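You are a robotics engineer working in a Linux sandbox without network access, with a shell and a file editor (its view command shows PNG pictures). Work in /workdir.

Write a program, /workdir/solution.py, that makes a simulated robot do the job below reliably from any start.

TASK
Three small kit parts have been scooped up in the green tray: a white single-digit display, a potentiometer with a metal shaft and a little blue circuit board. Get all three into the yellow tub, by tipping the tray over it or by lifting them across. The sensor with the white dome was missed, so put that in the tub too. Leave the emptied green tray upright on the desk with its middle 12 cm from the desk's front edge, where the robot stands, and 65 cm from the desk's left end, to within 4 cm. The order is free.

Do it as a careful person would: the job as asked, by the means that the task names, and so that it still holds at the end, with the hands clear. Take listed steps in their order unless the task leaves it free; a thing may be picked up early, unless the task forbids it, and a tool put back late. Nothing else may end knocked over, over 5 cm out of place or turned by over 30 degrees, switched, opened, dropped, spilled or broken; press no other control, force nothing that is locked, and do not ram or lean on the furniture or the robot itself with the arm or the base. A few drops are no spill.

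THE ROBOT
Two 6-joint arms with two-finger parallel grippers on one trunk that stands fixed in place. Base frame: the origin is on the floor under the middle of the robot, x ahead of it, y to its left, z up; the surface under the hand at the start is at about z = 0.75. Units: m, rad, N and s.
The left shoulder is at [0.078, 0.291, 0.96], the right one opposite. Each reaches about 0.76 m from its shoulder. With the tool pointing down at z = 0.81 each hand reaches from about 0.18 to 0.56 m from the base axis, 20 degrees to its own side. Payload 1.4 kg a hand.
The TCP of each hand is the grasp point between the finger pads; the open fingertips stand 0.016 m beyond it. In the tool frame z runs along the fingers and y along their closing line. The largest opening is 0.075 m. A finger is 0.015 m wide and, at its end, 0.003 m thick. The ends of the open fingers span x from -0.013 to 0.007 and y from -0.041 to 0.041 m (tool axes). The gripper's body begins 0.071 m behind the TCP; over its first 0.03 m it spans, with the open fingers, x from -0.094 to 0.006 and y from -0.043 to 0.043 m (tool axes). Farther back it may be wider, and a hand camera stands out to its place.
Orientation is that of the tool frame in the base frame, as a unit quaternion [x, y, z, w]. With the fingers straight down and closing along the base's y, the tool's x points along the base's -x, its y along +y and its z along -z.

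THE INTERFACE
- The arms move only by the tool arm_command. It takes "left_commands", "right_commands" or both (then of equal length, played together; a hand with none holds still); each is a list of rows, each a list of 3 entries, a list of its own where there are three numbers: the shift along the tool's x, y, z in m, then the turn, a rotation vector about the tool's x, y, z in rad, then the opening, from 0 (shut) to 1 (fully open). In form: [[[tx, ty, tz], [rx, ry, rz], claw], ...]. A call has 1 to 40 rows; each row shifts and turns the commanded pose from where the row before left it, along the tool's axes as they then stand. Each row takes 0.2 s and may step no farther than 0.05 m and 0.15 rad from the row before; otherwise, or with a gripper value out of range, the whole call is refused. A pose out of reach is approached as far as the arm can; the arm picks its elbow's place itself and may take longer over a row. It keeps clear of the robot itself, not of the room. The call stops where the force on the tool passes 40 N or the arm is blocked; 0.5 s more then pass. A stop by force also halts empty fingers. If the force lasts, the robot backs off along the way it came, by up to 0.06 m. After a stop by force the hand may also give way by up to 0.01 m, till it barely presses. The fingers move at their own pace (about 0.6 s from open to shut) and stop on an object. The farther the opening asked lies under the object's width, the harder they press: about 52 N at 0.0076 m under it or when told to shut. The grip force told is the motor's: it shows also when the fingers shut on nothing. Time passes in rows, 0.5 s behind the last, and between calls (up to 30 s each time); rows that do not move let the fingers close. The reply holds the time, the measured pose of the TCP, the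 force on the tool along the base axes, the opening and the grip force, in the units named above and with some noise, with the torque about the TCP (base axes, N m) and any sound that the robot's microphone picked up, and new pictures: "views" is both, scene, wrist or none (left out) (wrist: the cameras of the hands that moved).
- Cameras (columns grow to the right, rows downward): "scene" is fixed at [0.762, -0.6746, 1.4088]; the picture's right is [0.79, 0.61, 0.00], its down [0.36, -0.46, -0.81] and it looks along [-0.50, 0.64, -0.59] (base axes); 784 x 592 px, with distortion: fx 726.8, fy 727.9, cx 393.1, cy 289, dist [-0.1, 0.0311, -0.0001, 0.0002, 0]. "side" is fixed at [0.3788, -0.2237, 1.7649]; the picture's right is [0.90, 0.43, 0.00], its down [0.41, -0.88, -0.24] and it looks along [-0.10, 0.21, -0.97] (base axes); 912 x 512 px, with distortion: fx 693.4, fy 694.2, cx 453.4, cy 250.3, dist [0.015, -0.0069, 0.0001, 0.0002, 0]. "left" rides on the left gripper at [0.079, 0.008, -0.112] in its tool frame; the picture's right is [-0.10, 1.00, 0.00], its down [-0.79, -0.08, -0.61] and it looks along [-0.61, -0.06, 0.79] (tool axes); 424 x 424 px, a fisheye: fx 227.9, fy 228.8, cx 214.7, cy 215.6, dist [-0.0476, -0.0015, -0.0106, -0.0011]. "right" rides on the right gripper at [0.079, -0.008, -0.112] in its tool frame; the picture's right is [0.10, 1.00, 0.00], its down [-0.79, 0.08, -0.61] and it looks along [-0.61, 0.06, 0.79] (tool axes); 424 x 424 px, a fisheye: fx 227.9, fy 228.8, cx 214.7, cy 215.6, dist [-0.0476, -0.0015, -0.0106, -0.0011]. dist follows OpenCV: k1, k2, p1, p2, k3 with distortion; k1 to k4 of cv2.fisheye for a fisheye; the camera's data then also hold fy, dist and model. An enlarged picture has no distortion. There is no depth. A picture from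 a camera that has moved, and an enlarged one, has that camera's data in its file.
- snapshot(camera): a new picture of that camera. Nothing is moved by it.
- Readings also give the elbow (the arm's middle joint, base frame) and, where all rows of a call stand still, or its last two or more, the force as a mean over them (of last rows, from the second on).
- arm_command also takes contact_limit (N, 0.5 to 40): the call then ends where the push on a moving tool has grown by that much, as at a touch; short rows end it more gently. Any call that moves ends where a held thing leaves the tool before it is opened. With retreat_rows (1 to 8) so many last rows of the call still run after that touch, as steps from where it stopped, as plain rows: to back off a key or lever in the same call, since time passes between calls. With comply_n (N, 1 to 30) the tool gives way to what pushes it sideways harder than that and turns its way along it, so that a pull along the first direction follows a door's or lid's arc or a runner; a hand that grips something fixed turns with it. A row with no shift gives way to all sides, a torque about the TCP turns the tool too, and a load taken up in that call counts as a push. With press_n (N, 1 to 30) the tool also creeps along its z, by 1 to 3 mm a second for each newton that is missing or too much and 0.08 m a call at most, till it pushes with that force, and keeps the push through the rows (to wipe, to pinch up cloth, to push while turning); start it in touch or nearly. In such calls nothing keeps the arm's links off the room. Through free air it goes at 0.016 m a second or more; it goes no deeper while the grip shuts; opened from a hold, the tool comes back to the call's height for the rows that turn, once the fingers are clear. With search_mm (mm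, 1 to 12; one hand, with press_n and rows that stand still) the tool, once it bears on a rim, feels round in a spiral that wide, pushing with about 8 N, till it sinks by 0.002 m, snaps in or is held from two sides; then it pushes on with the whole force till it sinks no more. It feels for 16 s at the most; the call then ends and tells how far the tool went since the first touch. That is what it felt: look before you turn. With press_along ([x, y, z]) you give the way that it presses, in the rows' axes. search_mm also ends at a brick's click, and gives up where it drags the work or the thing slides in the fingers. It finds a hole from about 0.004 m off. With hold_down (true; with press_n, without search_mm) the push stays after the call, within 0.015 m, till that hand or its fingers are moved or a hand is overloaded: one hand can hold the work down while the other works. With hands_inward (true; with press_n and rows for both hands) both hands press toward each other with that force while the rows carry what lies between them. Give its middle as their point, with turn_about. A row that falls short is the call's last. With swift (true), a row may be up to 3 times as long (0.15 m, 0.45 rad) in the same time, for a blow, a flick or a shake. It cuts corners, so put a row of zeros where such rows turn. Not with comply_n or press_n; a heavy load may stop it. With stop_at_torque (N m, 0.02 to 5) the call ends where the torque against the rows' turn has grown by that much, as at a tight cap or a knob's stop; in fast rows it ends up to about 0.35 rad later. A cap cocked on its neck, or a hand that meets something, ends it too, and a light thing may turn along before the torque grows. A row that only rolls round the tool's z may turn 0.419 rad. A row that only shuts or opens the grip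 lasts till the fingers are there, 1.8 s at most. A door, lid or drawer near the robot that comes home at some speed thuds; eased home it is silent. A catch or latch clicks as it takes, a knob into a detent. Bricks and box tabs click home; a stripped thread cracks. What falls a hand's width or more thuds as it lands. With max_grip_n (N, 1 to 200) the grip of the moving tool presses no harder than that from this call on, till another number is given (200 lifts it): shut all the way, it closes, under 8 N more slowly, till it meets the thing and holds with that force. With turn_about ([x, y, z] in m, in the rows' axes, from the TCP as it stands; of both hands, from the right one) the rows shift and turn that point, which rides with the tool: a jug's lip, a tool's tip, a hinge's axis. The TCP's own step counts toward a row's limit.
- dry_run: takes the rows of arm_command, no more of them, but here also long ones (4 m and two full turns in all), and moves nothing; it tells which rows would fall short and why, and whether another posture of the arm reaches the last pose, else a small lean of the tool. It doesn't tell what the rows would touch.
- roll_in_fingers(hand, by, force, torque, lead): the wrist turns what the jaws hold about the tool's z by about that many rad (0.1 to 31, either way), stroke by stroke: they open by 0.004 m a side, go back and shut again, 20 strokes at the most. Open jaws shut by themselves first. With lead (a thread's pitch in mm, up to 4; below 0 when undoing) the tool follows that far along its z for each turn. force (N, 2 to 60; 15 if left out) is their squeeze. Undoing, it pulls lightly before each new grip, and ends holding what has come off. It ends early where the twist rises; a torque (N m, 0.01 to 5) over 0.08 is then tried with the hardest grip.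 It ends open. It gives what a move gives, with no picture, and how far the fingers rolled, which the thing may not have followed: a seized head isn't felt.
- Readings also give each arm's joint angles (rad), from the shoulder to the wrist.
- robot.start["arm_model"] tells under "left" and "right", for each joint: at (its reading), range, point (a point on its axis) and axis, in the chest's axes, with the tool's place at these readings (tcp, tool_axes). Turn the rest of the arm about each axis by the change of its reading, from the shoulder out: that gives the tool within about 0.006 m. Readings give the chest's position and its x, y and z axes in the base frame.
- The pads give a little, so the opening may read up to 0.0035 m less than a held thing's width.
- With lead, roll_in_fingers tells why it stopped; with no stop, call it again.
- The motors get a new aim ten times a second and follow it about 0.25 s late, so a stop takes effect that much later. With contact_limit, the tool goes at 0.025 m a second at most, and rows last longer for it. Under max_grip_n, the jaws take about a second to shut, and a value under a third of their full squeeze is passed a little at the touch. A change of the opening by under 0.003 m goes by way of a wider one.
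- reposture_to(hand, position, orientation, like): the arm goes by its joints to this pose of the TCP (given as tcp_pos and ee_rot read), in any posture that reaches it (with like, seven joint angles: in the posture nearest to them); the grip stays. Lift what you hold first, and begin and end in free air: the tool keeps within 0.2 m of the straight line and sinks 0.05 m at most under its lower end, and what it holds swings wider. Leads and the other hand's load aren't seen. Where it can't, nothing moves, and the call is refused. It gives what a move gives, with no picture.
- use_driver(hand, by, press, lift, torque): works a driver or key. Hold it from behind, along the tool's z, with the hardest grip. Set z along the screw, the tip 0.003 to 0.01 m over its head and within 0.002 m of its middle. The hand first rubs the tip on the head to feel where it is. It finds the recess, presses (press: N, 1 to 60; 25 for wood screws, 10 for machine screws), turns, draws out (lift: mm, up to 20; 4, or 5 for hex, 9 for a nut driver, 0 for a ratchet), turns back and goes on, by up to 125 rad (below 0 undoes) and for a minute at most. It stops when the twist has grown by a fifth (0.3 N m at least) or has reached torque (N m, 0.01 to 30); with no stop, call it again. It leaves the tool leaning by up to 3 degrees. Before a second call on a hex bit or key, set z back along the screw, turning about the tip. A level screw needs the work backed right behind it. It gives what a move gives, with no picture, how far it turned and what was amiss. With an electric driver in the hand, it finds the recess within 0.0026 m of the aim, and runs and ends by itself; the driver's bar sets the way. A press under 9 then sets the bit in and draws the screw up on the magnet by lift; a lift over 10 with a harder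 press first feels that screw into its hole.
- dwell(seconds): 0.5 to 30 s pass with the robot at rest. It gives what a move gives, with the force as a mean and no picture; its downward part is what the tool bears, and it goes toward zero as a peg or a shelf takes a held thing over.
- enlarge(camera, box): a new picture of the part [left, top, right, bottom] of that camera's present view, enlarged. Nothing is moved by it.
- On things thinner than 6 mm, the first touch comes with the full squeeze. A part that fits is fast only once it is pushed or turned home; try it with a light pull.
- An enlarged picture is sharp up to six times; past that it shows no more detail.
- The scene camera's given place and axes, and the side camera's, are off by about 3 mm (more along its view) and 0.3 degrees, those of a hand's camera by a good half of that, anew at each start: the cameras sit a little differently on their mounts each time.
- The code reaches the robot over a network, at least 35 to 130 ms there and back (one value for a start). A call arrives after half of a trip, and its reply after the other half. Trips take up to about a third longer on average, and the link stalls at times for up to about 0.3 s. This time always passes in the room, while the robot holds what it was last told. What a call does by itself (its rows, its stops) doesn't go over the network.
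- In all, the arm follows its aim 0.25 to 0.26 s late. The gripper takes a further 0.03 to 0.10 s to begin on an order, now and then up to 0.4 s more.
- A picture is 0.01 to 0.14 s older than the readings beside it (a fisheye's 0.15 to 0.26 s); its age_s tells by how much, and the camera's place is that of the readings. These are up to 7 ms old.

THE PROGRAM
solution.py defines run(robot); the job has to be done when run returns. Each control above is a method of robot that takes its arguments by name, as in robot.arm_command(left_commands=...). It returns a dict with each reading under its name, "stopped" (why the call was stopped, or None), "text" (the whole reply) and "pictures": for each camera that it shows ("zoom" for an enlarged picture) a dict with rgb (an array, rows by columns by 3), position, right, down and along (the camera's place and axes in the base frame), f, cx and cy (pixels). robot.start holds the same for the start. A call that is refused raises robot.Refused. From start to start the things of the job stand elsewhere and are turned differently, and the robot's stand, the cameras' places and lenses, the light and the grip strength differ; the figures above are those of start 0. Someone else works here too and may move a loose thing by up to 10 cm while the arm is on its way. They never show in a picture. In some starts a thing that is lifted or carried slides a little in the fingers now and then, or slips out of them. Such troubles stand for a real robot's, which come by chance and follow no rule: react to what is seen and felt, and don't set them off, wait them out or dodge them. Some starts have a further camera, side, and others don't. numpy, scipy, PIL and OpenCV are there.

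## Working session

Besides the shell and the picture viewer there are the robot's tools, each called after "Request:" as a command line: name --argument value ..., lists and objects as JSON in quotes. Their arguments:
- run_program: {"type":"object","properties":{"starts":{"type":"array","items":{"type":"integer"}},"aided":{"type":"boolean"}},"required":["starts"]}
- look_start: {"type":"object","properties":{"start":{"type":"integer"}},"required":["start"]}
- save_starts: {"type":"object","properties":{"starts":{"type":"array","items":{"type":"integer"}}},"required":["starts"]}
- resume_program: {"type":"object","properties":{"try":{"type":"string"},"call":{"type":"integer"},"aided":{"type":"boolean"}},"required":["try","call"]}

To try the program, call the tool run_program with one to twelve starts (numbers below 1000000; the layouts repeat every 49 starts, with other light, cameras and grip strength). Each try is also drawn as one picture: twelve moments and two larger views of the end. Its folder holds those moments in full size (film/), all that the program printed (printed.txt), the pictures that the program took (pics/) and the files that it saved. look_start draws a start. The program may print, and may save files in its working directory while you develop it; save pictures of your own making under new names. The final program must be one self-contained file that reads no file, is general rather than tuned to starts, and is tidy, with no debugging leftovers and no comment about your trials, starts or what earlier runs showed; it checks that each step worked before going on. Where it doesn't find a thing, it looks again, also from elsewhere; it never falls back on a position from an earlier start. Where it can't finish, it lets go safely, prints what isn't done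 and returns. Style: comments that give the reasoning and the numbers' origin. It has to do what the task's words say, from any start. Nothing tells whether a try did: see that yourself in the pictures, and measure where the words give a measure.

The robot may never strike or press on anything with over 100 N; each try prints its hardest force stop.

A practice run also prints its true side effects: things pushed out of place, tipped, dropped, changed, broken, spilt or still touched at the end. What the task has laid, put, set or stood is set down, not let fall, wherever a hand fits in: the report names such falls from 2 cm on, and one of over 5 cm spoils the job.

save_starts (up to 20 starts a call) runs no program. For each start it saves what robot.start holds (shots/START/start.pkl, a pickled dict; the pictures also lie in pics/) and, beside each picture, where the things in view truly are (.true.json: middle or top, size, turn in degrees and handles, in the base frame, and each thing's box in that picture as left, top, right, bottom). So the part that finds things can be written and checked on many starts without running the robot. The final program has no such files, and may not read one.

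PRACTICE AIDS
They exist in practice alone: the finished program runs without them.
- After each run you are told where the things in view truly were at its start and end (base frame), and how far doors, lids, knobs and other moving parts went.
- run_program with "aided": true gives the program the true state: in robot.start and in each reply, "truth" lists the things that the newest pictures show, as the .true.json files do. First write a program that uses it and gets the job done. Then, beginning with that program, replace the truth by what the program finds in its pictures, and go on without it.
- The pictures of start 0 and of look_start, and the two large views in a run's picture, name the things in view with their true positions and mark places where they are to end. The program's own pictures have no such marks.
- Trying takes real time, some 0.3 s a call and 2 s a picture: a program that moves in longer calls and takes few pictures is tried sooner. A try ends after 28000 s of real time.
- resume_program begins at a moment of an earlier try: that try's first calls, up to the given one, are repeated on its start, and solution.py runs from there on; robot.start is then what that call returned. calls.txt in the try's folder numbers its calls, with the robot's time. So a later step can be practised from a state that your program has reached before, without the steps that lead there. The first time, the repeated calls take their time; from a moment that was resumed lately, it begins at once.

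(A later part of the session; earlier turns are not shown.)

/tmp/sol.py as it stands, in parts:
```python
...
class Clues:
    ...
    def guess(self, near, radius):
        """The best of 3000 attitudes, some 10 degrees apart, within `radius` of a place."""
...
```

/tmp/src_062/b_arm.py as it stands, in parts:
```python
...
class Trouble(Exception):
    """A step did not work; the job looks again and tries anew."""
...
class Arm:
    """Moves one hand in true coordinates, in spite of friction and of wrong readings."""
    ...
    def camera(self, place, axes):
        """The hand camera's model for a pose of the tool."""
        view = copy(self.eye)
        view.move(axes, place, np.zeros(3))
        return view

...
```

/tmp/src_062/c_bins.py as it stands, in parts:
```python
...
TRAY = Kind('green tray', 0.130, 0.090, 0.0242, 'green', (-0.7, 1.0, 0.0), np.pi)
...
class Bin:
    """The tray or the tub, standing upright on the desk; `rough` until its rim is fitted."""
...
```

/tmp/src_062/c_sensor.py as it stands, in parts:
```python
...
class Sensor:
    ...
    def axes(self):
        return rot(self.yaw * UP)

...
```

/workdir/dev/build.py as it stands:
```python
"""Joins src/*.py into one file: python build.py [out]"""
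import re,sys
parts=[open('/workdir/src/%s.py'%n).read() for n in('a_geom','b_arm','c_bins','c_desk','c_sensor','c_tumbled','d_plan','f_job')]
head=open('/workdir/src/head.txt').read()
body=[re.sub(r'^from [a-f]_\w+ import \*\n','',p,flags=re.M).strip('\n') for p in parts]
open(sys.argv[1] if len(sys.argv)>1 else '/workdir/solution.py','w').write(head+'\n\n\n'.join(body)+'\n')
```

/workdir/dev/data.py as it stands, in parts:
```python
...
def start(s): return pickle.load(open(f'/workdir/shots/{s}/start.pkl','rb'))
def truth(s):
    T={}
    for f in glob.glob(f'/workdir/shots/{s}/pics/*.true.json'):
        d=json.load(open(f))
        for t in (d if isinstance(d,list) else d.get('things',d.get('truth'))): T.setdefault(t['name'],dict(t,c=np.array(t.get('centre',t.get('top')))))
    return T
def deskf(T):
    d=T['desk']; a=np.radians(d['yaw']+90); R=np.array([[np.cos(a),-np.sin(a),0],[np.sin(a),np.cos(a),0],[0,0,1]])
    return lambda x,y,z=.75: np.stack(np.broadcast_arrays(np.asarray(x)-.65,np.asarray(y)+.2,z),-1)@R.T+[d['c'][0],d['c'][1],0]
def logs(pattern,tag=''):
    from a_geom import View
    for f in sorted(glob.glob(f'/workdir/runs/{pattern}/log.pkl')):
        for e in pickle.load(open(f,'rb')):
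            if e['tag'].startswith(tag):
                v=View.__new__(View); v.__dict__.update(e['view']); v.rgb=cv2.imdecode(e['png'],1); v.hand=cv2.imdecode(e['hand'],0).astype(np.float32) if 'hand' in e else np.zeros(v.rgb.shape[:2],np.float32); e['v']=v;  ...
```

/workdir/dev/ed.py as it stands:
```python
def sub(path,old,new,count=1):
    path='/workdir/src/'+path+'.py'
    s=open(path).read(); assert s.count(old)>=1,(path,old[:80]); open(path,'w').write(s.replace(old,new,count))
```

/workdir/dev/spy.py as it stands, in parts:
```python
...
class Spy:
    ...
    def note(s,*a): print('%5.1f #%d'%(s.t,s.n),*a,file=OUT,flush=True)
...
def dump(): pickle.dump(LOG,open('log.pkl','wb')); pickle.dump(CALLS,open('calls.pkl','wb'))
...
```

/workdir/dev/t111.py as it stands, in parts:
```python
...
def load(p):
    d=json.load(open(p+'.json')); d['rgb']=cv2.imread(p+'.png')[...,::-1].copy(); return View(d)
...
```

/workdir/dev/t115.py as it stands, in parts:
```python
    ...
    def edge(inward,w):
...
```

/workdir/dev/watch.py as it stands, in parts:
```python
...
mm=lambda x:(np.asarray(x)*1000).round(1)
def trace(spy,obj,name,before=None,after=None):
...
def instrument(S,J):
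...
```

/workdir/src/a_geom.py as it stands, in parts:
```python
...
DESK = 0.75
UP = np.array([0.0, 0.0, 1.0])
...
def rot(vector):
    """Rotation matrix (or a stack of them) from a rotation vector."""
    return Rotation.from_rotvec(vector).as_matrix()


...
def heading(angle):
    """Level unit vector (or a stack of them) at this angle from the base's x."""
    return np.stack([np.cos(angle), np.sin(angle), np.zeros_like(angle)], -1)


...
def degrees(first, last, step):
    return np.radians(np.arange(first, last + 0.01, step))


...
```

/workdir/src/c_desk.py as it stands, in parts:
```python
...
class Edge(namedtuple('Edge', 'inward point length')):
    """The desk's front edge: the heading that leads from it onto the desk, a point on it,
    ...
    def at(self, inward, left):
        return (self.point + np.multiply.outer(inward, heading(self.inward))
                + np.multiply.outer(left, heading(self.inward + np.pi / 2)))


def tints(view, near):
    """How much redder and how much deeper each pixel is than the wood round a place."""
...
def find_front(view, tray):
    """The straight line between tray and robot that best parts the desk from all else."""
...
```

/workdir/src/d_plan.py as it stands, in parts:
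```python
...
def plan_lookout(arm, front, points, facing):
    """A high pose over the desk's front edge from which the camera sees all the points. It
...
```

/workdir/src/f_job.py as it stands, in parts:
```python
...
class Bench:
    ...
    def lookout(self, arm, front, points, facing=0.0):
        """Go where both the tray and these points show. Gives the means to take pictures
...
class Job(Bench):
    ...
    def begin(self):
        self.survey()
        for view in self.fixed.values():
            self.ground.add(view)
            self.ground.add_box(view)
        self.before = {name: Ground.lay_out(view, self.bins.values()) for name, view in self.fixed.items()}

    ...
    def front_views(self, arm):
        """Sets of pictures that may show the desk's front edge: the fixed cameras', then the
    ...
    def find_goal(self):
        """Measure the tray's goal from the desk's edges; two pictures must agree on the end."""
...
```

```bash
cd /workdir/dev; python - <<'E'
from ed import sub
sub('c_desk','''    redder, deeper = tints(view, tray.middle)
''','''    # Right round the tray, the monitor's glare on the wood would make a poor sample of it.
    redder, deeper = tints(view, tray.middle + [0, 0.2, 0])
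''')
sub('f_job','''        for facing, lefts in ((-np.pi / 2, [0.5, 0.25, 0.0]), (0.0, [0.5, 0.25, 0.0]), (-np.pi / 2, [0.25, -0.25])):
            if look := self.lookout(arm, guess, guess.at(-0.05, lefts), facing):
''','''        for facing, inward, left in ((-np.pi / 2, -0.05, [0.5, 0.25, 0.0]), (0.0, 0.08, 0.7),
                                     (-np.pi / 2, 0.0, [0.0, -0.25]), (0.0, 0.08, 0.4)):
            if look := self.lookout(arm, guess, guess.at(inward, left), facing):
''')
sub('f_job','''        for views in self.front_views(arm):
            front = max((find_front(view, self.bins[TRAY]) for view in views), key=lambda edge: edge.length)
            # Chance lines, such as the side of a thing on the desk, are under 0.3 m long.
            if front.length > 0.33:
                return front
        raise Trouble("the desk's front edge was not seen")
''','''        """Chance lines, such as the side of a thing on the desk, are under 0.3 m long. If no
        picture shows more, the longest line has to show in two of them."""
        edges = []
        for views in self.front_views(arm):
            edges += [find_front(view, self.bins[TRAY]) for view in views]
            front, *others = sorted(edges, key=lambda edge: -edge.length)
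            if front.length > 0.33:
                return front
        if not any(abs((other.at(0, [-0.15, 0.15]) - front.point) @ heading(front.inward)).max() < 0.03
                   for other in others):
            raise Trouble("the desk's front edge was not seen")
        return front
''')
E
cat > t122.py <<'E'
from t115 import *
from d_plan import *
class R: pass
for s in(0,13,6,16,12):
    r=R(); r.start=start(s); arm=Arm(r,'left'); T=truth(s); tray=np.r_[T['parts tray']['c'][:2],.775]
    g=Edge(0.0,np.r_[tray[:2]-[.2,0],DESK],0); out=[]
    for facing, inward, left in ((-np.pi / 2, -0.05, [0.5, 0.25, 0.0]), (0.0, 0.08, 0.7),(-np.pi / 2, 0.0, [0.0, -0.25]), (0.0, 0.08, 0.4)):
        p=plan_lookout(arm,g,np.vstack([tray,g.at(inward,left)]),facing); c=arm.camera(p.place,p.axes); out+=[c.position[:2].round(2),int(np.degrees(np.arctan2(*c.axes[2,1::-1])))]
    print(s,*out)
for e in logs('063_start*','front'):
    v=e['v']; T=e['T']; D=deskf(T); a=np.radians(T['desk']['yaw']+90); f=find_front(v,Bin(TRAY,np.r_[T['parts tray']['c'][:2],.775],0))
    print(e['run'][9:],v.position[:2].round(2),'len %.2f ang %.1f off %d'%(f.length,np.degrees(f.inward-a),1000*((D(.16,.1)-f.point)@heading(f.inward))),end=' | ')
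E
python t122.py
```

```text
0 [0.22 0.3 ] -49 [0.14 0.44] 10 [0.23 0.28] -64 [0.2  0.32] 10
13 [0.22 0.3 ] -49 [0.14 0.44] 10 [0.28 0.33] -49 [0.19 0.32] 10
6 [0.22 0.3 ] -48 [0.16 0.18] -3 [0.28 0.33] -48 [0.21 0.16] -3
16 [0.22 0.3 ] -48 [0.16 0.18] -3 [0.27 0.28] -48 [0.16 0.18] -3
12 [0.22 0.3 ] -48 [0.29 0.34] 11 [0.31 0.27] -48 [0.23 0.17] 11
2019 [0.67 0.42] len 0.44 ang 0.0 off -12 | 2019 [0.2  0.26] len 0.28 ang -1.0 off 6 | 2019 [0.12 0.44] len 0.29 ang -1.5 off 12 | 2019 [0.2  0.26] len 0.26 ang -1.5 off 0 | 212 [0.53 0.35] len 0.27 ang 0.0 off -1 | 3011 [-0.23  0.25] len 0.12 ang 29.0 off 177 | 3011 [0.17 0.31] len 0.47 ang 0.0 off 2 | 3011 [0.1  0.41] len 0.33 ang -3.0 off 27 | 3011 [0.29 0.39] len 0.61 ang -1.0 off 3 | 3019 [0.01 0.25] len 0.12 ang 0.0 off 21 | 3019 [0.23 0.34] len 0.64 ang 0.5 off 3 | 3019 [0.13 0.35] len 0.24 ang 0.0 off 3 | 3019 [0.23 0.34] len 0.65 ang 0.0 off 3 | 4020 [ 0.41 -0.6 ] len 0.47 ang -0.5 off 1 | 4020 [0.22 0.3 ] len 0.22 ang -1.5 off 16 | 4020 [0.14 0.31] len 0.15 ang 2.0 off -20 | 4020 [0.22 0.3 ] len 0.23 ang -2.5 off 13 | 4024 [0.36 0.54] len 0.25 ang -1.0 off -2 | 4024 [0.15 0.29] len 0.59 ang 0.0 off 6 | 4024 [0.28 0.33] len 0.49 ang 0.5 off 0 | 4030 [0.67 0.33] len 0.39 ang 0.5 off 0 | 4030 [0.22 0.3 ] len 0.57 ang 0.0 off 9 | 4030 [0.23 0.17] len 0.61 ang -1.0 off 12 | 4030 [0.27 0.28] len 0.59 ang 0.0 off 9 | 47 [1.05 0.09] len 0.87 ang -0.5 off -7 | 47 [0.23 0.34] len 0.66 ang 0.0 off 0 | 47 [0.15 0.31] len 0.53 ang 0.0 off 0 | 47 [0.23 0.34] len 0.65 ang 0.0 off 0 | 
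```

```bash
cd /workdir; head -8 runs/062_start4059/calls.txt; cat runs/062_start4059/pics/000_left.json | cut -c1-200; ls runs/062_start4059/film | head -3; python - <<'E'
import glob,json
from PIL import Image
fs=sorted(glob.glob('runs/062_start4065/pics/*_zoom.json'))
L=[(f,json.load(open(f))['position']) for f in fs]
near=[(f,p) for f,p in L if p[0]>.5 and p[2]<.92 and p[1]<-.03]
for f,p in near: print(f[-13:],p)
ims=[Image.open(f[:-4]+'png').convert('RGB').resize((260,260)) for f,p in near[:10]]
W=Image.new('RGB',(1300,520+200))
for i,m in enumerate(ims): W.paste(m,(260*(i%5),260*(i//5)))
fl=sorted(glob.glob('runs/062_start4059/film/*.png'))
for i,f in enumerate(['runs/062_start4059/pics/000_scene.png','runs/062_start4059/pics/000_side.png']+sorted(glob.glob('runs/062_start4059/pics/00[1-9]_s*.png'))[:2]): W.paste(Image.open(f).convert('RGB').resize((320,200)),(320*i,520))
W.save('/tmp/m.png')
E
```

```text
1 0.9 s arm_command
2 1.7 s arm_command
3 4.0 s arm_command
4 7.6 s arm_command
5 9.8 s arm_command
6 13.5 s arm_command
7 13.6 s snapshot
8 13.7 s snapshot
{"position": [0.1118, 0.3402, 0.9136], "right": [0.2782, 0.9342, 0.2234], "down": [0.1908, -0.2817, 0.9404], "along": [0.9414, -0.219, -0.2566], "f": 227.9, "cx": 214.7, "cy": 215.6, "fy": 228.8, "dis
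00_0s.png
01_16s.png
02_47s.png
222_zoom.json [0.64, -0.1931, 0.8198]
232_zoom.json [0.6493, -0.1765, 0.78]
```

View /tmp/m.png

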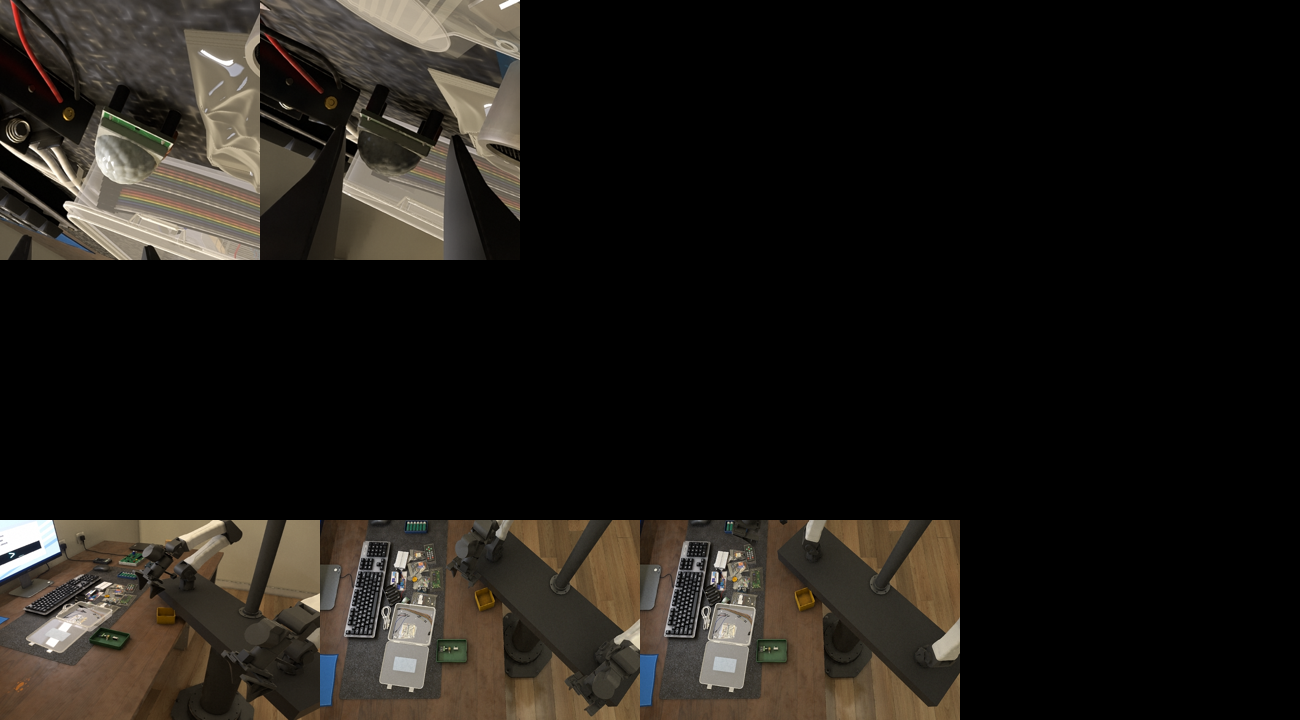

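```bash
cd /workdir; cat >> dev/watch.py <<'E'

def front_hand(robot):
    S=Spy(robot,False); J=Job(S); instrument(S,J); T=S.T
    try:
        J.begin(); fv=J.front_views; J.front_views=lambda arm:islice(fv(arm),1,None)
        trace(S,f_job,'find_front',after=lambda f,*a:print('len %.2f'%f.length,end=' '))
        J.find_goal(); D=deskf(T); a=np.radians(T['desk']['yaw']+90); print('goal err',mm((J.goal-D(.28,.1))@rot(UP*a))[:2])
    except Exception: S.note(traceback.format_exc()); print('CRASH',traceback.format_exc()[-200:])
    dump()
E
cat > solution.py <<'E'
import sys; sys.path.insert(0,'/workdir/dev'); import watch
def run(robot): watch.front_hand(robot)
E
python -c "import solution"; sed -n '/def front_views/,/def tray_off/p' src/f_job.py
```

```text
    def front_views(self, arm):
        """Sets of pictures that may show the desk's front edge: the fixed cameras', then the
        hand's, looking along and across a guess at it."""
        yield self.fixed.values()
        guess = Edge(0.0, np.r_[self.bins[TRAY].middle[:2] - [0.2, 0], DESK], 0.0)
        for facing, inward, left in ((-np.pi / 2, -0.05, [0.5, 0.25, 0.0]), (0.0, 0.08, 0.7),
                                     (-np.pi / 2, 0.0, [0.0, -0.25]), (0.0, 0.08, 0.4)):
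            if look := self.lookout(arm, guess, guess.at(inward, left), facing):
                yield [look()]
            else:
                self.inspect(arm, TRAY)

    def measure_front(self, arm):
        """Chance lines, such as the side of a thing on the desk, are under 0.3 m long. If no
        picture shows more, the longest line has to show in two of them."""
        edges = []
        for views in self.front_views(arm):
            edges += [find_front(view, self.bins[TRAY]) for view in views]
            front, *others = sorted(edges, key=lambda edge: -edge.length)
            if front.length > 0.33:
                return front
        if not any(abs((other.at(0, [-0.15, 0.15]) - front.point) @ heading(front.inward)).max() < 0.03
                   for other in others):
            raise Trouble("the desk's front edge was not seen")
        return front

    def find_goal(self):
        """Measure the tray's goal from the desk's edges; two pictures must agree on the end."""
        arm = self.use(self.arms[0])
        front, goals = self.measure_front(arm), []
        for expected in FROM_LEFT + np.array([0.05, -0.1, 0.2, -0.25, 0.0]):
            look = self.lookout(arm, front, front.at(0.08, expected))
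            end = look and find_end(look(), front, 0.15, 1.2, 0.018)
            if not end:
                self.inspect(arm, TRAY)
                continue
            # Only an enlarged picture tells the end from the skirting, 2 cm beyond it in the view.
            end = find_end(look(front.at(0.1, end), 0.13), front, end - 0.06, end + 0.06, 0.009) or end
            goal = front.at(FROM_FRONT, end + HIDDEN_END - FROM_LEFT)
            for other in goals:
                if np.linalg.norm(goal - other) < 0.025:
                    if not self.survey():
                        raise Trouble('a bin was moved while the desk was measured from it')
                    self.goal = (goal + other) / 2
                    return
            goals.append(goal)
        raise Trouble("the desk's left end was not seen")

    def tray_off(self):
```

Request:
run_program --starts '[4020,2019,4024,212,35]' --aided true

```text
start 4020: the program ran to its end; ended at 90 s after 63 calls; force stops 0; side effects: none; picture: runs/064_start4020/film.png
truly, at the start (base frame, m): motion sensor middle [0.619, -0.107, 0.764], turned -34.0 degrees; spent cell tub top [0.349, -0.062, 0.752], turned -136.0 degrees; motor driver board middle [0.437, 0.1, 0.76], turned -90.0 degrees; single-digit display middle [0.375, 0.097, 0.759], turned -90.0 degrees; potentiometer middle [0.406, 0.105, 0.762], turned -90.0 degrees; parts tray middle [0.392, 0.11, 0.763], turned 0.0 degrees; desk middle [0.65, -0.2, 0.375], turned -90.0 degrees; potentiometer shaft middle [0.418, 0.1, 0.762], turned to 0.0 degrees (shut 0.0, open 300.0); spent cell tub middle [0.349, -0.062, 0.775], turned -136.0 degrees; remote right key middle [0.515, -0.37, 0.759], slid to -0.0 (shut 0.0, open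 0.0); remote three key middle [0.511, -0.352, 0.759], slid to -0.0 (shut 0.0, open 0.0); remote six key middle [0.509, -0.342, 0.759], slid to -0.0 (shut 0.0, open 0.0); remote nine key middle [0.506, -0.332, 0.759], slid to -0.0 (shut 0.0, open 0.0); remote hash key middle [0.504, -0.323, 0.759], slid to -0.0 (shut 0.0, open 0.0); remote ok key middle [0.526, -0.368, 0.759], slid to -0.0 (shut 0.0, open 0.0); remote up key middle [0.528, -0.378, 0.759], slid to -0.0 (shut 0.0, open 0.0)
truly, at the end (base frame, m): motion sensor middle [0.619, -0.107, 0.764], turned -34.0 degrees; spent cell tub top [0.349, -0.062, 0.752], turned -136.0 degrees; motor driver board middle [0.437, 0.1, 0.76], turned -90.0 degrees; single-digit display middle [0.375, 0.097, 0.759], turned -90.0 degrees; potentiometer middle [0.406, 0.105, 0.762], turned -90.0 degrees; parts tray middle [0.392, 0.11, 0.763], turned 0.0 degrees; desk middle [0.65, -0.2, 0.375], turned -90.0 degrees; remote right key middle [0.515, -0.37, 0.759], slid to -0.0 (shut 0.0, open 0.0); remote three key middle [0.511, -0.352, 0.759], slid to -0.0 (shut 0.0, open 0.0); remote six key middle [0.509, -0.342, 0.759], slid to -0.0 (shut 0.0, open 0.0); remote nine key middle [0.506, -0.332, 0.759], slid to -0.0 (shut 0.0, open 0.0); fan rig switch middle [0.499, -0.67, 0.779], slid to 0.0 (shut 0.0, open 0.008); remote hash key middle [0.504, -0.323, 0.759], slid to -0.0 (shut 0.0, open 0.0); remote up key middle [0.528, -0.378, 0.759], slid to -0.0 (shut 0.0, open 0.0); pliers middle [0.492, 0.66, 0.758], turned -98.0 degrees; remote ok key middle [0.526, -0.368, 0.759], slid to -0.0 (shut 0.0, open 0.0)
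truly, parts that move: potentiometer shaft turns from 0 (shut) to 300 (open) degrees: 0 at the start, 0 to 0 on the way, 0 at the end; remote right key slides from 0 (shut) to 0 (open) mm: -0 at the start, -0 to -0 on the way, -0 at the end; remote three key slides from 0 (shut) to 0 (open) mm: -0 at the start, -0 to -0 on the way, -0 at the end; remote six key slides from 0 (shut) to 0 (open) mm: -0 at the start, -0 to -0 on the way, -0 at the end; remote nine key slides from 0 (shut) to 0 (open) mm: -0 at the start, -0 to -0 on the way, -0 at the end; remote hash key slides from 0 (shut) to 0 (open) mm: -0 at the start, -0 to -0 on the way, -0 at the end; remote ok key slides from 0 (shut) to 0 (open) mm: -0 at the start, -0 to -0 on the way, -0 at the end; remote up key slides from 0 (shut) to 0 (open) mm: -0 at the start, -0 to -0 on the way, -0 at the end
len 0.22 len 0.17 len 0.23 len 0.10 goal err [-13.7   3.4]

start 2019: the program ran to its end; ended at 91 s after 64 calls; force stops 0; side effects: none; picture: runs/064_start2019/film.png
truly, at the start (base frame, m): motion sensor middle [0.619, -0.007, 0.764], turned -34.0 degrees; spent cell tub top [0.294, 0.047, 0.752], turned -124.0 degrees; motor driver board middle [0.437, 0.2, 0.76], turned -90.0 degrees; single-digit display middle [0.375, 0.197, 0.759], turned -90.0 degrees; potentiometer middle [0.406, 0.205, 0.762], turned -90.0 degrees; parts tray middle [0.393, 0.21, 0.763], turned 0.0 degrees; desk middle [0.65, -0.1, 0.375], turned -90.0 degrees; potentiometer shaft middle [0.418, 0.2, 0.762], turned to 0.0 degrees (shut 0.0, open 300.0); remote right key middle [0.515, -0.27, 0.759], slid to -0.0 (shut 0.0, open 0.0); remote three key middle [0.511, -0.252, 0.759], slid to -0.0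 (shut 0.0, open 0.0); remote up key middle [0.529, -0.278, 0.759], slid to -0.0 (shut 0.0, open 0.0); remote six key middle [0.509, -0.242, 0.759], slid to -0.0 (shut 0.0, open 0.0); remote ok key middle [0.526, -0.268, 0.759], slid to -0.0 (shut 0.0, open 0.0); fresh alkaline cell middle [0.557, -0.39, 0.761], turned -90.0 degrees; remote down key middle [0.524, -0.259, 0.759], slid to -0.0 (shut 0.0, open 0.0); remote nine key middle [0.506, -0.232, 0.759], slid to -0.0 (shut 0.0, open 0.0)
truly, at the end (base frame, m): motion sensor middle [0.619, -0.007, 0.764], turned -34.0 degrees; spent cell tub top [0.294, 0.047, 0.752], turned -124.0 degrees; motor driver board middle [0.437, 0.2, 0.76], turned -90.0 degrees; single-digit display middle [0.375, 0.197, 0.759], turned -90.0 degrees; potentiometer middle [0.406, 0.205, 0.762], turned -90.0 degrees; parts tray middle [0.393, 0.21, 0.763], turned 0.0 degrees; desk middle [0.65, -0.1, 0.375], turned -90.0 degrees; fan rig switch middle [0.499, -0.57, 0.779], slid to 0.0 (shut 0.0, open 0.008); speed knob middle [0.495, -0.656, 0.782], turned to 0.0 degrees (shut 0.0, open 270.0); fan rig shaft middle [0.538, -0.624, 0.821], turned to 0.0 degrees (shut 0.0, open 360.0); fan rig middle [0.52, -0.61, 0.783], turned -90.0 degrees; fresh alkaline cell middle [0.557, -0.39, 0.761], turned -90.0 degrees; potentiometer shaft middle [0.418, 0.2, 0.762], turned to 0.0 degrees (shut 0.0, open 300.0); cell tester test button middle [0.478, -0.757, 0.773], slid to -0.0 (shut 0.0, open 0.002); fresh alkaline cell middle [0.574, -0.39, 0.761], turned -90.0 degrees; remote right key middle [0.515, -0.27, 0.759], slid to -0.0 (shut 0.0, open 0.0)
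truly, parts that move: potentiometer shaft turns from 0 (shut) to 300 (open) degrees: 0 at the start, 0 to 0 on the way, 0 at the end; remote right key slides from 0 (shut) to 0 (open) mm: -0 at the start, -0 to -0 on the way, -0 at the end; remote three key slides from 0 (shut) to 0 (open) mm: -0 at the start, -0 to -0 on the way, -0 at the end; remote up key slides from 0 (shut) to 0 (open) mm: -0 at the start, -0 to -0 on the way, -0 at the end; remote six key slides from 0 (shut) to 0 (open) mm: -0 at the start, -0 to -0 on the way, -0 at the end; remote ok key slides from 0 (shut) to 0 (open) mm: -0 at the start, -0 to -0 on the way, -0 at the end; remote down key slides from 0 (shut) to 0 (open) mm: -0 at the start, -0 to -0 on the way, -0 at the end; remote nine key slides from 0 (shut) to 0 (open) mm: -0 at the start, -0 to -0 on the way, -0 at the end
len 0.28 len 0.29 len 0.27 len 0.12 goal err [-6.2 -4. ]

start 4024: the program ran to its end; ended at 87 s after 56 calls; force stops 0; side effects: none; picture: runs/064_start4024/film.png
truly, at the start (base frame, m): motion sensor middle [0.433, -0.514, 0.764], turned -79.0 degrees; spent cell tub top [0.207, -0.235, 0.752], turned -18.0 degrees; motor driver board middle [0.45, -0.238, 0.76], turned -135.0 degrees; single-digit display middle [0.404, -0.197, 0.759], turned -135.0 degrees; potentiometer middle [0.432, -0.213, 0.762], turned -135.0 degrees; parts tray middle [0.426, -0.2, 0.763], turned -45.0 degrees; desk middle [0.389, -0.601, 0.375], turned -135.0 degrees; spent cell tub middle [0.207, -0.235, 0.775], turned -18.0 degrees; sealed character display pack middle [0.258, -0.49, 0.761], turned -45.0 degrees; sealed controller board pack middle [0.372, -0.456, 0.76], turned -45.0 degrees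; jumper wire middle [0.427, -0.398, 0.755], turned -45.0 degrees; jumper wire middle [0.433, -0.399, 0.755], turned -45.0 degrees; potentiometer shaft middle [0.437, -0.225, 0.762], turned to 0.0 degrees (shut 0.0, open 300.0); ultrasonic sensor middle [0.345, -0.498, 0.759], turned -150.0 degrees; sealed diode pack middle [0.321, -0.532, 0.758], turned -45.0 degrees; rainbow ribbon cable middle [0.459, -0.413, 0.766], turned -45.0 degrees
truly, at the end (base frame, m): motion sensor middle [0.433, -0.514, 0.764], turned -79.0 degrees; spent cell tub top [0.207, -0.235, 0.752], turned -18.0 degrees; motor driver board middle [0.45, -0.238, 0.76], turned -135.0 degrees; single-digit display middle [0.404, -0.197, 0.759], turned -135.0 degrees; potentiometer middle [0.432, -0.213, 0.762], turned -135.0 degrees; parts tray middle [0.426, -0.2, 0.763], turned -45.0 degrees; desk middle [0.389, -0.601, 0.375], turned -135.0 degrees; sealed character display pack middle [0.258, -0.49, 0.761], turned -45.0 degrees; sealed diode pack middle [0.321, -0.532, 0.758], turned -45.0 degrees; zip bag with a servo middle [0.286, -0.595, 0.76], turned -45.0 degrees; ultrasonic sensor middle [0.345, -0.498, 0.759], turned -150.0 degrees; sleeved remote control middle [0.195, -0.611, 0.756], turned 147.0 degrees; propeller middle [0.34, -0.563, 0.757], turned -45.0 degrees; sealed controller board pack middle [0.372, -0.456, 0.76], turned -45.0 degrees; zip bag with a motor middle [0.245, -0.651, 0.76], turned -45.0 degrees; black battery lead middle [0.394, -0.578, 0.755]
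truly, parts that move: potentiometer shaft turns from 0 (shut) to 300 (open) degrees: 0 at the start, 0 to 0 on the way, 0 at the end; kit box lid turns from 0 (shut) to 186 (open) degrees: 186 at the start, 186 to 186 on the way, 186 at the end
len 0.53 goal err [-2.7 -5.4]

start 212: the program ran to its end; ended at 79 s after 54 calls; force stops 0; side effects: none; picture: runs/064_start212/film.png
truly, at the start (base frame, m): motion sensor middle [0.397, -0.478, 0.764], turned -79.0 degrees; spent cell tub top [0.208, -0.157, 0.752], turned -94.0 degrees; motor driver board middle [0.415, -0.203, 0.76], turned -135.0 degrees; single-digit display middle [0.369, -0.161, 0.759], turned -135.0 degrees; potentiometer middle [0.397, -0.178, 0.762], turned -135.0 degrees; parts tray middle [0.391, -0.164, 0.763], turned -45.0 degrees; desk middle [0.354, -0.566, 0.375], turned -135.0 degrees; sealed controller board pack middle [0.337, -0.421, 0.76], turned -45.0 degrees; jumper wire middle [0.392, -0.363, 0.755], turned -45.0 degrees; rainbow ribbon cable middle [0.424, -0.378, 0.766], turned -45.0 degrees; jumper wire middle [0.398, -0.364, 0.755], turned -45.0 degrees; clear kit box middle [0.44, -0.368, 0.77], turned -52.0 degrees; ultrasonic sensor middle [0.309, -0.463, 0.759], turned -150.0 degrees; sealed character display pack middle [0.222, -0.455, 0.761], turned -45.0 degrees; sealed diode pack middle [0.285, -0.496, 0.758], turned -45.0 degrees; zip bag of resistors middle [0.474, -0.373, 0.756], turned -45.0 degrees
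truly, at the end (base frame, m): motion sensor middle [0.397, -0.478, 0.764], turned -79.0 degrees; spent cell tub top [0.208, -0.157, 0.752], turned -94.0 degrees; motor driver board middle [0.415, -0.203, 0.76], turned -135.0 degrees; single-digit display middle [0.369, -0.161, 0.759], turned -135.0 degrees; potentiometer middle [0.397, -0.178, 0.762], turned -135.0 degrees; parts tray middle [0.391, -0.164, 0.763], turned -45.0 degrees; desk middle [0.354, -0.566, 0.375], turned -135.0 degrees; sealed character display pack middle [0.222, -0.455, 0.761], turned -45.0 degrees; zip bag with a servo middle [0.251, -0.559, 0.76], turned -45.0 degrees; sealed diode pack middle [0.285, -0.496, 0.758], turned -45.0 degrees; propeller middle [0.305, -0.527, 0.757], turned -45.0 degrees; ultrasonic sensor middle [0.309, -0.463, 0.759], turned -150.0 degrees; sleeved remote control middle [0.16, -0.575, 0.756], turned 147.0 degrees; zip bag with a motor middle [0.21, -0.616, 0.76], turned -45.0 degrees; sealed controller board pack middle [0.337, -0.421, 0.76], turned -45.0 degrees; breadboard middle [0.283, -0.645, 0.766], turned -52.0 degrees
truly, parts that move: remote star key slides from 0 (shut) to 0 (open) mm: -0 at the start, -0 to -0 on the way, -0 at the end; remote zero key slides from 0 (shut) to 0 (open) mm: -0 at the start, -0 to -0 on the way, -0 at the end; remote hash key slides from 0 (shut) to 0 (open) mm: -0 at the start, -0 to -0 on the way, -0 at the end; remote eight key slides from 0 (shut) to 0 (open) mm: -0 at the start, -0 to -0 on the way, -0 at the end; remote seven key slides from 0 (shut) to 0 (open) mm: -0 at the start, -0 to -0 on the way, -0 at the end; remote nine key slides from 0 (shut) to 0 (open) mm: -0 at the start, -0 to -0 on the way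, -0 at the end; potentiometer shaft turns from 0 (shut) to 300 (open) degrees: 0 at the start, 0 to 0 on the way, 0 at the end
len 0.53 goal err [ -1.9 -10.1]

start 35: the program ran to its end; ended at 86 s after 63 calls; force stops 0; side effects: none; picture: runs/064_start35/film.png
truly, at the start (base frame, m): motion sensor middle [0.619, -0.057, 0.764], turned -34.0 degrees; spent cell tub top [0.362, -0.083, 0.752], turned -128.0 degrees; motor driver board middle [0.437, 0.15, 0.76], turned -90.0 degrees; single-digit display middle [0.375, 0.147, 0.759], turned -90.0 degrees; potentiometer middle [0.406, 0.155, 0.762], turned -90.0 degrees; parts tray middle [0.392, 0.16, 0.763], turned 0.0 degrees; desk middle [0.65, -0.15, 0.375], turned -90.0 degrees; potentiometer shaft middle [0.418, 0.15, 0.762], turned to 0.0 degrees (shut 0.0, open 300.0); remote three key middle [0.511, -0.302, 0.759], slid to -0.0 (shut 0.0, open 0.0); remote six key middle [0.509, -0.292, 0.759], slid to -0.0 (shut 0.0, open 0.0); remote nine key middle [0.506, -0.282, 0.759], slid to -0.0 (shut 0.0, open 0.0); remote down key middle [0.524, -0.309, 0.759], slid to -0.0 (shut 0.0, open 0.0); remote hash key middle [0.504, -0.273, 0.759], slid to -0.0 (shut 0.0, open 0.0); remote five key middle [0.519, -0.29, 0.759], slid to -0.0 (shut 0.0, open 0.0); sleeved remote control middle [0.52, -0.294, 0.756], turned -168.0 degrees; remote eight key middle [0.517, -0.28, 0.759], slid to -0.0 (shut 0.0, open 0.0)
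truly, at the end (base frame, m): motion sensor middle [0.619, -0.057, 0.764], turned -34.0 degrees; spent cell tub top [0.362, -0.083, 0.752], turned -128.0 degrees; motor driver board middle [0.437, 0.15, 0.76], turned -90.0 degrees; single-digit display middle [0.375, 0.147, 0.759], turned -90.0 degrees; potentiometer middle [0.406, 0.155, 0.762], turned -90.0 degrees; parts tray middle [0.392, 0.16, 0.763], turned 0.0 degrees; desk middle [0.65, -0.15, 0.375], turned -90.0 degrees; fan rig switch middle [0.499, -0.62, 0.779], slid to 0.0 (shut 0.0, open 0.008); speed knob middle [0.495, -0.706, 0.782], turned to 0.0 degrees (shut 0.0, open 270.0); fresh alkaline cell middle [0.557, -0.44, 0.761], turned -90.0 degrees; fan rig shaft middle [0.538, -0.674, 0.821], turned to 0.0 degrees (shut 0.0, open 360.0); fan rig middle [0.52, -0.66, 0.783], turned -90.0 degrees; remote three key middle [0.511, -0.302, 0.759], slid to -0.0 (shut 0.0, open 0.0); remote six key middle [0.509, -0.292, 0.759], slid to -0.0 (shut 0.0, open 0.0); remote down key middle [0.524, -0.309, 0.759], slid to -0.0 (shut 0.0, open 0.0); remote nine key middle [0.506, -0.282, 0.759], slid to -0.0 (shut 0.0, open 0.0)
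truly, parts that move: potentiometer shaft turns from 0 (shut) to 300 (open) degrees: 0 at the start, 0 to 0 on the way, 0 at the end; remote three key slides from 0 (shut) to 0 (open) mm: -0 at the start, -0 to -0 on the way, -0 at the end; remote six key slides from 0 (shut) to 0 (open) mm: -0 at the start, -0 to -0 on the way, -0 at the end; remote nine key slides from 0 (shut) to 0 (open) mm: -0 at the start, -0 to -0 on the way, -0 at the end; remote down key slides from 0 (shut) to 0 (open) mm: -0 at the start, -0 to -0 on the way, -0 at the end; remote hash key slides from 0 (shut) to 0 (open) mm: -0 at the start, -0 to -0 on the way, -0 at the end; remote five key slides from 0 (shut) to 0 (open) mm: -0 at the start, -0 to -0 on the way, -0 at the end; remote eight key slides from 0 (shut) to 0 (open) mm: -0 at the start, -0 to -0 on the way, -0 at the end
len 0.27 len 0.22 len 0.24 len 0.19 goal err [-5.3  1.5]
```

```bash
cd /workdir; python dev/build.py; python /tmp/unused.py; python -c "import solution; print('ok')"; awk 'length>120' solution.py; wc solution.py; ls src; diff <(cat /tmp/final_062.py) solution.py
```

```text
[]
ok
  2420  15312 124415 solution.py
__pycache__
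a_geom.py
b_arm.py
c_bins.py
c_desk.py
c_sensor.py
c_tumbled.py
d_plan.py
f_job.py
head.txt
1012c1012,1013
<     redder, deeper = tints(view, tray.middle)
---
>     # Right round the tray, the monitor's glare on the wood would make a poor sample of it.
>     redder, deeper = tints(view, tray.middle + [0, 0.2, 0])
1020,1021c1021,1027
<         seen = ndimage.minimum_filter1d(view.shows(points), 17, 0, mode='constant')
<         lengths = 0.012 * (drop(view.sample(desk, points), 8) * seen).sum(1)
---
>         framed, clear = (ndimage.minimum_filter1d(mask, 17, 0, mode='constant') for mask in (
>             view.sample(view.hand, points, outside=1.0) < 0.1, past_beam(view.position, points)))
>         # An edge under the beam's front is hard to tell from the beam itself, so there it
>         # counts about half. The desk cannot reach to within 0.1 m of the robot's column.
>         under = robot_distance(points + 0.08 * UP) < 0.02
>         weights = framed * np.maximum(clear, 0.55 * under) * (points @ heading(inward) > 0.1)
>         lengths = 0.012 * (drop(view.sample(desk, points), 8) * weights).sum(1)
1542,1543c1548,1550
< def plan_lookout(arm, front, points):
<     """A high pose over the desk's front edge from which the camera sees two points."""
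---
> def plan_lookout(arm, front, points, facing):
>     """A high pose over the desk's front edge from which the camera sees all the points. It
>     looks across the edge, or about `facing` (rad) to the left of that."""
1547c1554
<     axes = tool_axes(front.inward + turn, tilt)
---
>     axes = tool_axes(front.inward + facing + turn, tilt)
1553c1560
<     # High up and as far from one point as from the other, a wrong place matters least.
---
>     # High up and as far from the first point as from the second, a wrong place matters least.
1906,1909c1913,1916
<     def lookout(self, arm, front, expected):
<         """Go between the tray and where the desk's end is expected. Gives the means to take
<         pictures there, or None. Their camera is turned until the tray shows in its known
<         place, so the hand's own tilt drops out."""
---
>     def lookout(self, arm, front, points, facing=0.0):
>         """Go where both the tray and these points show. Gives the means to take pictures
>         there, or None. Their camera is turned until the tray shows in its known place, so
>         the hand's own tilt drops out."""
1911c1918
<         plan = plan_lookout(arm, front, np.array([tray.middle, front.at(0.08, expected)]))
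---
>         plan = plan_lookout(arm, front, np.vstack([tray.middle, points]), facing)
1963a1971,1996
>     def front_views(self, arm):
>         """Sets of pictures that may show the desk's front edge: the fixed cameras', then the
>         hand's, looking along and across a guess at it."""
>         yield self.fixed.values()
>         guess = Edge(0.0, np.r_[self.bins[TRAY].middle[:2] - [0.2, 0], DESK], 0.0)
>         for facing, inward, left in ((-np.pi / 2, -0.05, [0.5, 0.25, 0.0]), (0.0, 0.08, 0.7),
>                                      (-np.pi / 2, 0.0, [0.0, -0.25]), (0.0, 0.08, 0.4)):
>             if look := self.lookout(arm, guess, guess.at(inward, left), facing):
>                 yield [look()]
>             else:
>                 self.inspect(arm, TRAY)
> 
>     def measure_front(self, arm):
>         """Chance lines, such as the side of a thing on the desk, are under 0.3 m long. If no
>         picture shows more, the longest line has to show in two of them."""
>         edges = []
>         for views in self.front_views(arm):
>             edges += [find_front(view, self.bins[TRAY]) for view in views]
>             front, *others = sorted(edges, key=lambda edge: -edge.length)
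>             if front.length > 0.33:
>                 return front
>         if not any(abs((other.at(0, [-0.15, 0.15]) - front.point) @ heading(front.inward)).max() < 0.03
>                    for other in others):
>             raise Trouble("the desk's front edge was not seen")
>         return front
> 
1967,1974c2000
< 
<         def front_in(views):
<             # Chance lines, such as the side of a thing on the desk, are under 0.25 m long.
<             edges = [find_front(view, self.bins[TRAY]) for view in views]
<             return max((edge for edge in edges if edge.length > 0.3),
<                        key=lambda edge: edge.length, default=None)
< 
<         front, goals = front_in(self.fixed.values()), []
---
>         front, goals = self.measure_front(arm), []
1976,1980c2002,2003
<             square_on = Edge(0.0, np.r_[self.bins[TRAY].middle[:2] - [0.2, 0], DESK], 0.0)
<             look = self.lookout(arm, front or square_on, expected)
<             view = look and look()
<             front = front or (view and front_in([view]))
<             end = view and front and find_end(view, front, 0.15, 1.2, 0.018)
---
>             look = self.lookout(arm, front, front.at(0.08, expected))
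>             end = look and find_end(look(), front, 0.15, 1.2, 0.018)
1994c2017
<         raise Trouble("the desk's edges were not seen")
---
>         raise Trouble("the desk's left end was not seen")
```

```bash
cd /workdir; cp solution.py /tmp/final_065.py; rm -rf /tmp/src_065; cp -r src /tmp/src_065; python - <<'E'
for l in [0,2,10,17,35,47,8,6,14,12,13,2]:
    print(l, 5047+l, (5047+l)%49)
print(4020%49)
E
ls; ls dev
```

```text
0 5047 0
2 5049 2
10 5057 10
17 5064 17
35 5082 35
47 5094 47
8 5055 8
6 5053 6
14 5061 14
12 5059 12
13 5060 13
2 5049 2
2
dev
notes.txt
pics
runs
shots
solution.py
src
start0
__pycache__
arm0.py
build.py
c_bins_old.py
c_sensor_old.py
cal.pkl
cam.py
data.py
ed.py
f_job_old.py
goal.py
kin.py
lst.py
mont.py
mv.py
notes.txt
oracle.py
p1.py
p2.py
proto.py
res.py
sens.py
sh.py
spy.py
stub_pinch.py
t1.py
t10.py
t100.py
t101.py
t102.py
t103.py
t104.py
t105.py
t106.py
t107.py
t108.py
t109.py
t11.py
t110.py
t111.py
t112.py
t113.py
t114.py
t115.py
t116.py
t117.py
t118.py
t119.py
t12.py
t120.py
t121.py
t122.py
t13.py
t14.py
t15.py
t16.py
t17.py
t2.py
t20.py
t21.py
t22.py
t23.py
t24.py
t25.py
t26.py
t27.py
t28.py
t29.py
t3.py
t30.py
t31.py
t32.py
t33.py
t34.py
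t35.py
t36.py
t4.py
t40.py
t41.py
t42.py
t43.py
t44.py
t45.py
t46.py
t47.py
t48.py
t5.py
t50.py
t51.py
t52.py
t53.py
t54.py
t55.py
t56.py
t57.py
t58.py
t59.py
t6.py
t60.py
t61.py
t62.py
t63.py
t64.py
t65.py
t66.py
t67.py
t68.py
t69.py
t7.py
t70.py
t71.py
t72.py
t73.py
t74.py
t75.py
t76.py
t77.py
t78.py
t79.py
t8.py
t80.py
t81.py
t82.py
t83.py
t84.py
t85.py
t86.py
t87.py
t88.py
t89.py
t9.py
t90.py
t91.py
t92.py
t93.py
t94.py
t95.py
t96.py
t97.py
t98.py
watch.py
zm.py
```

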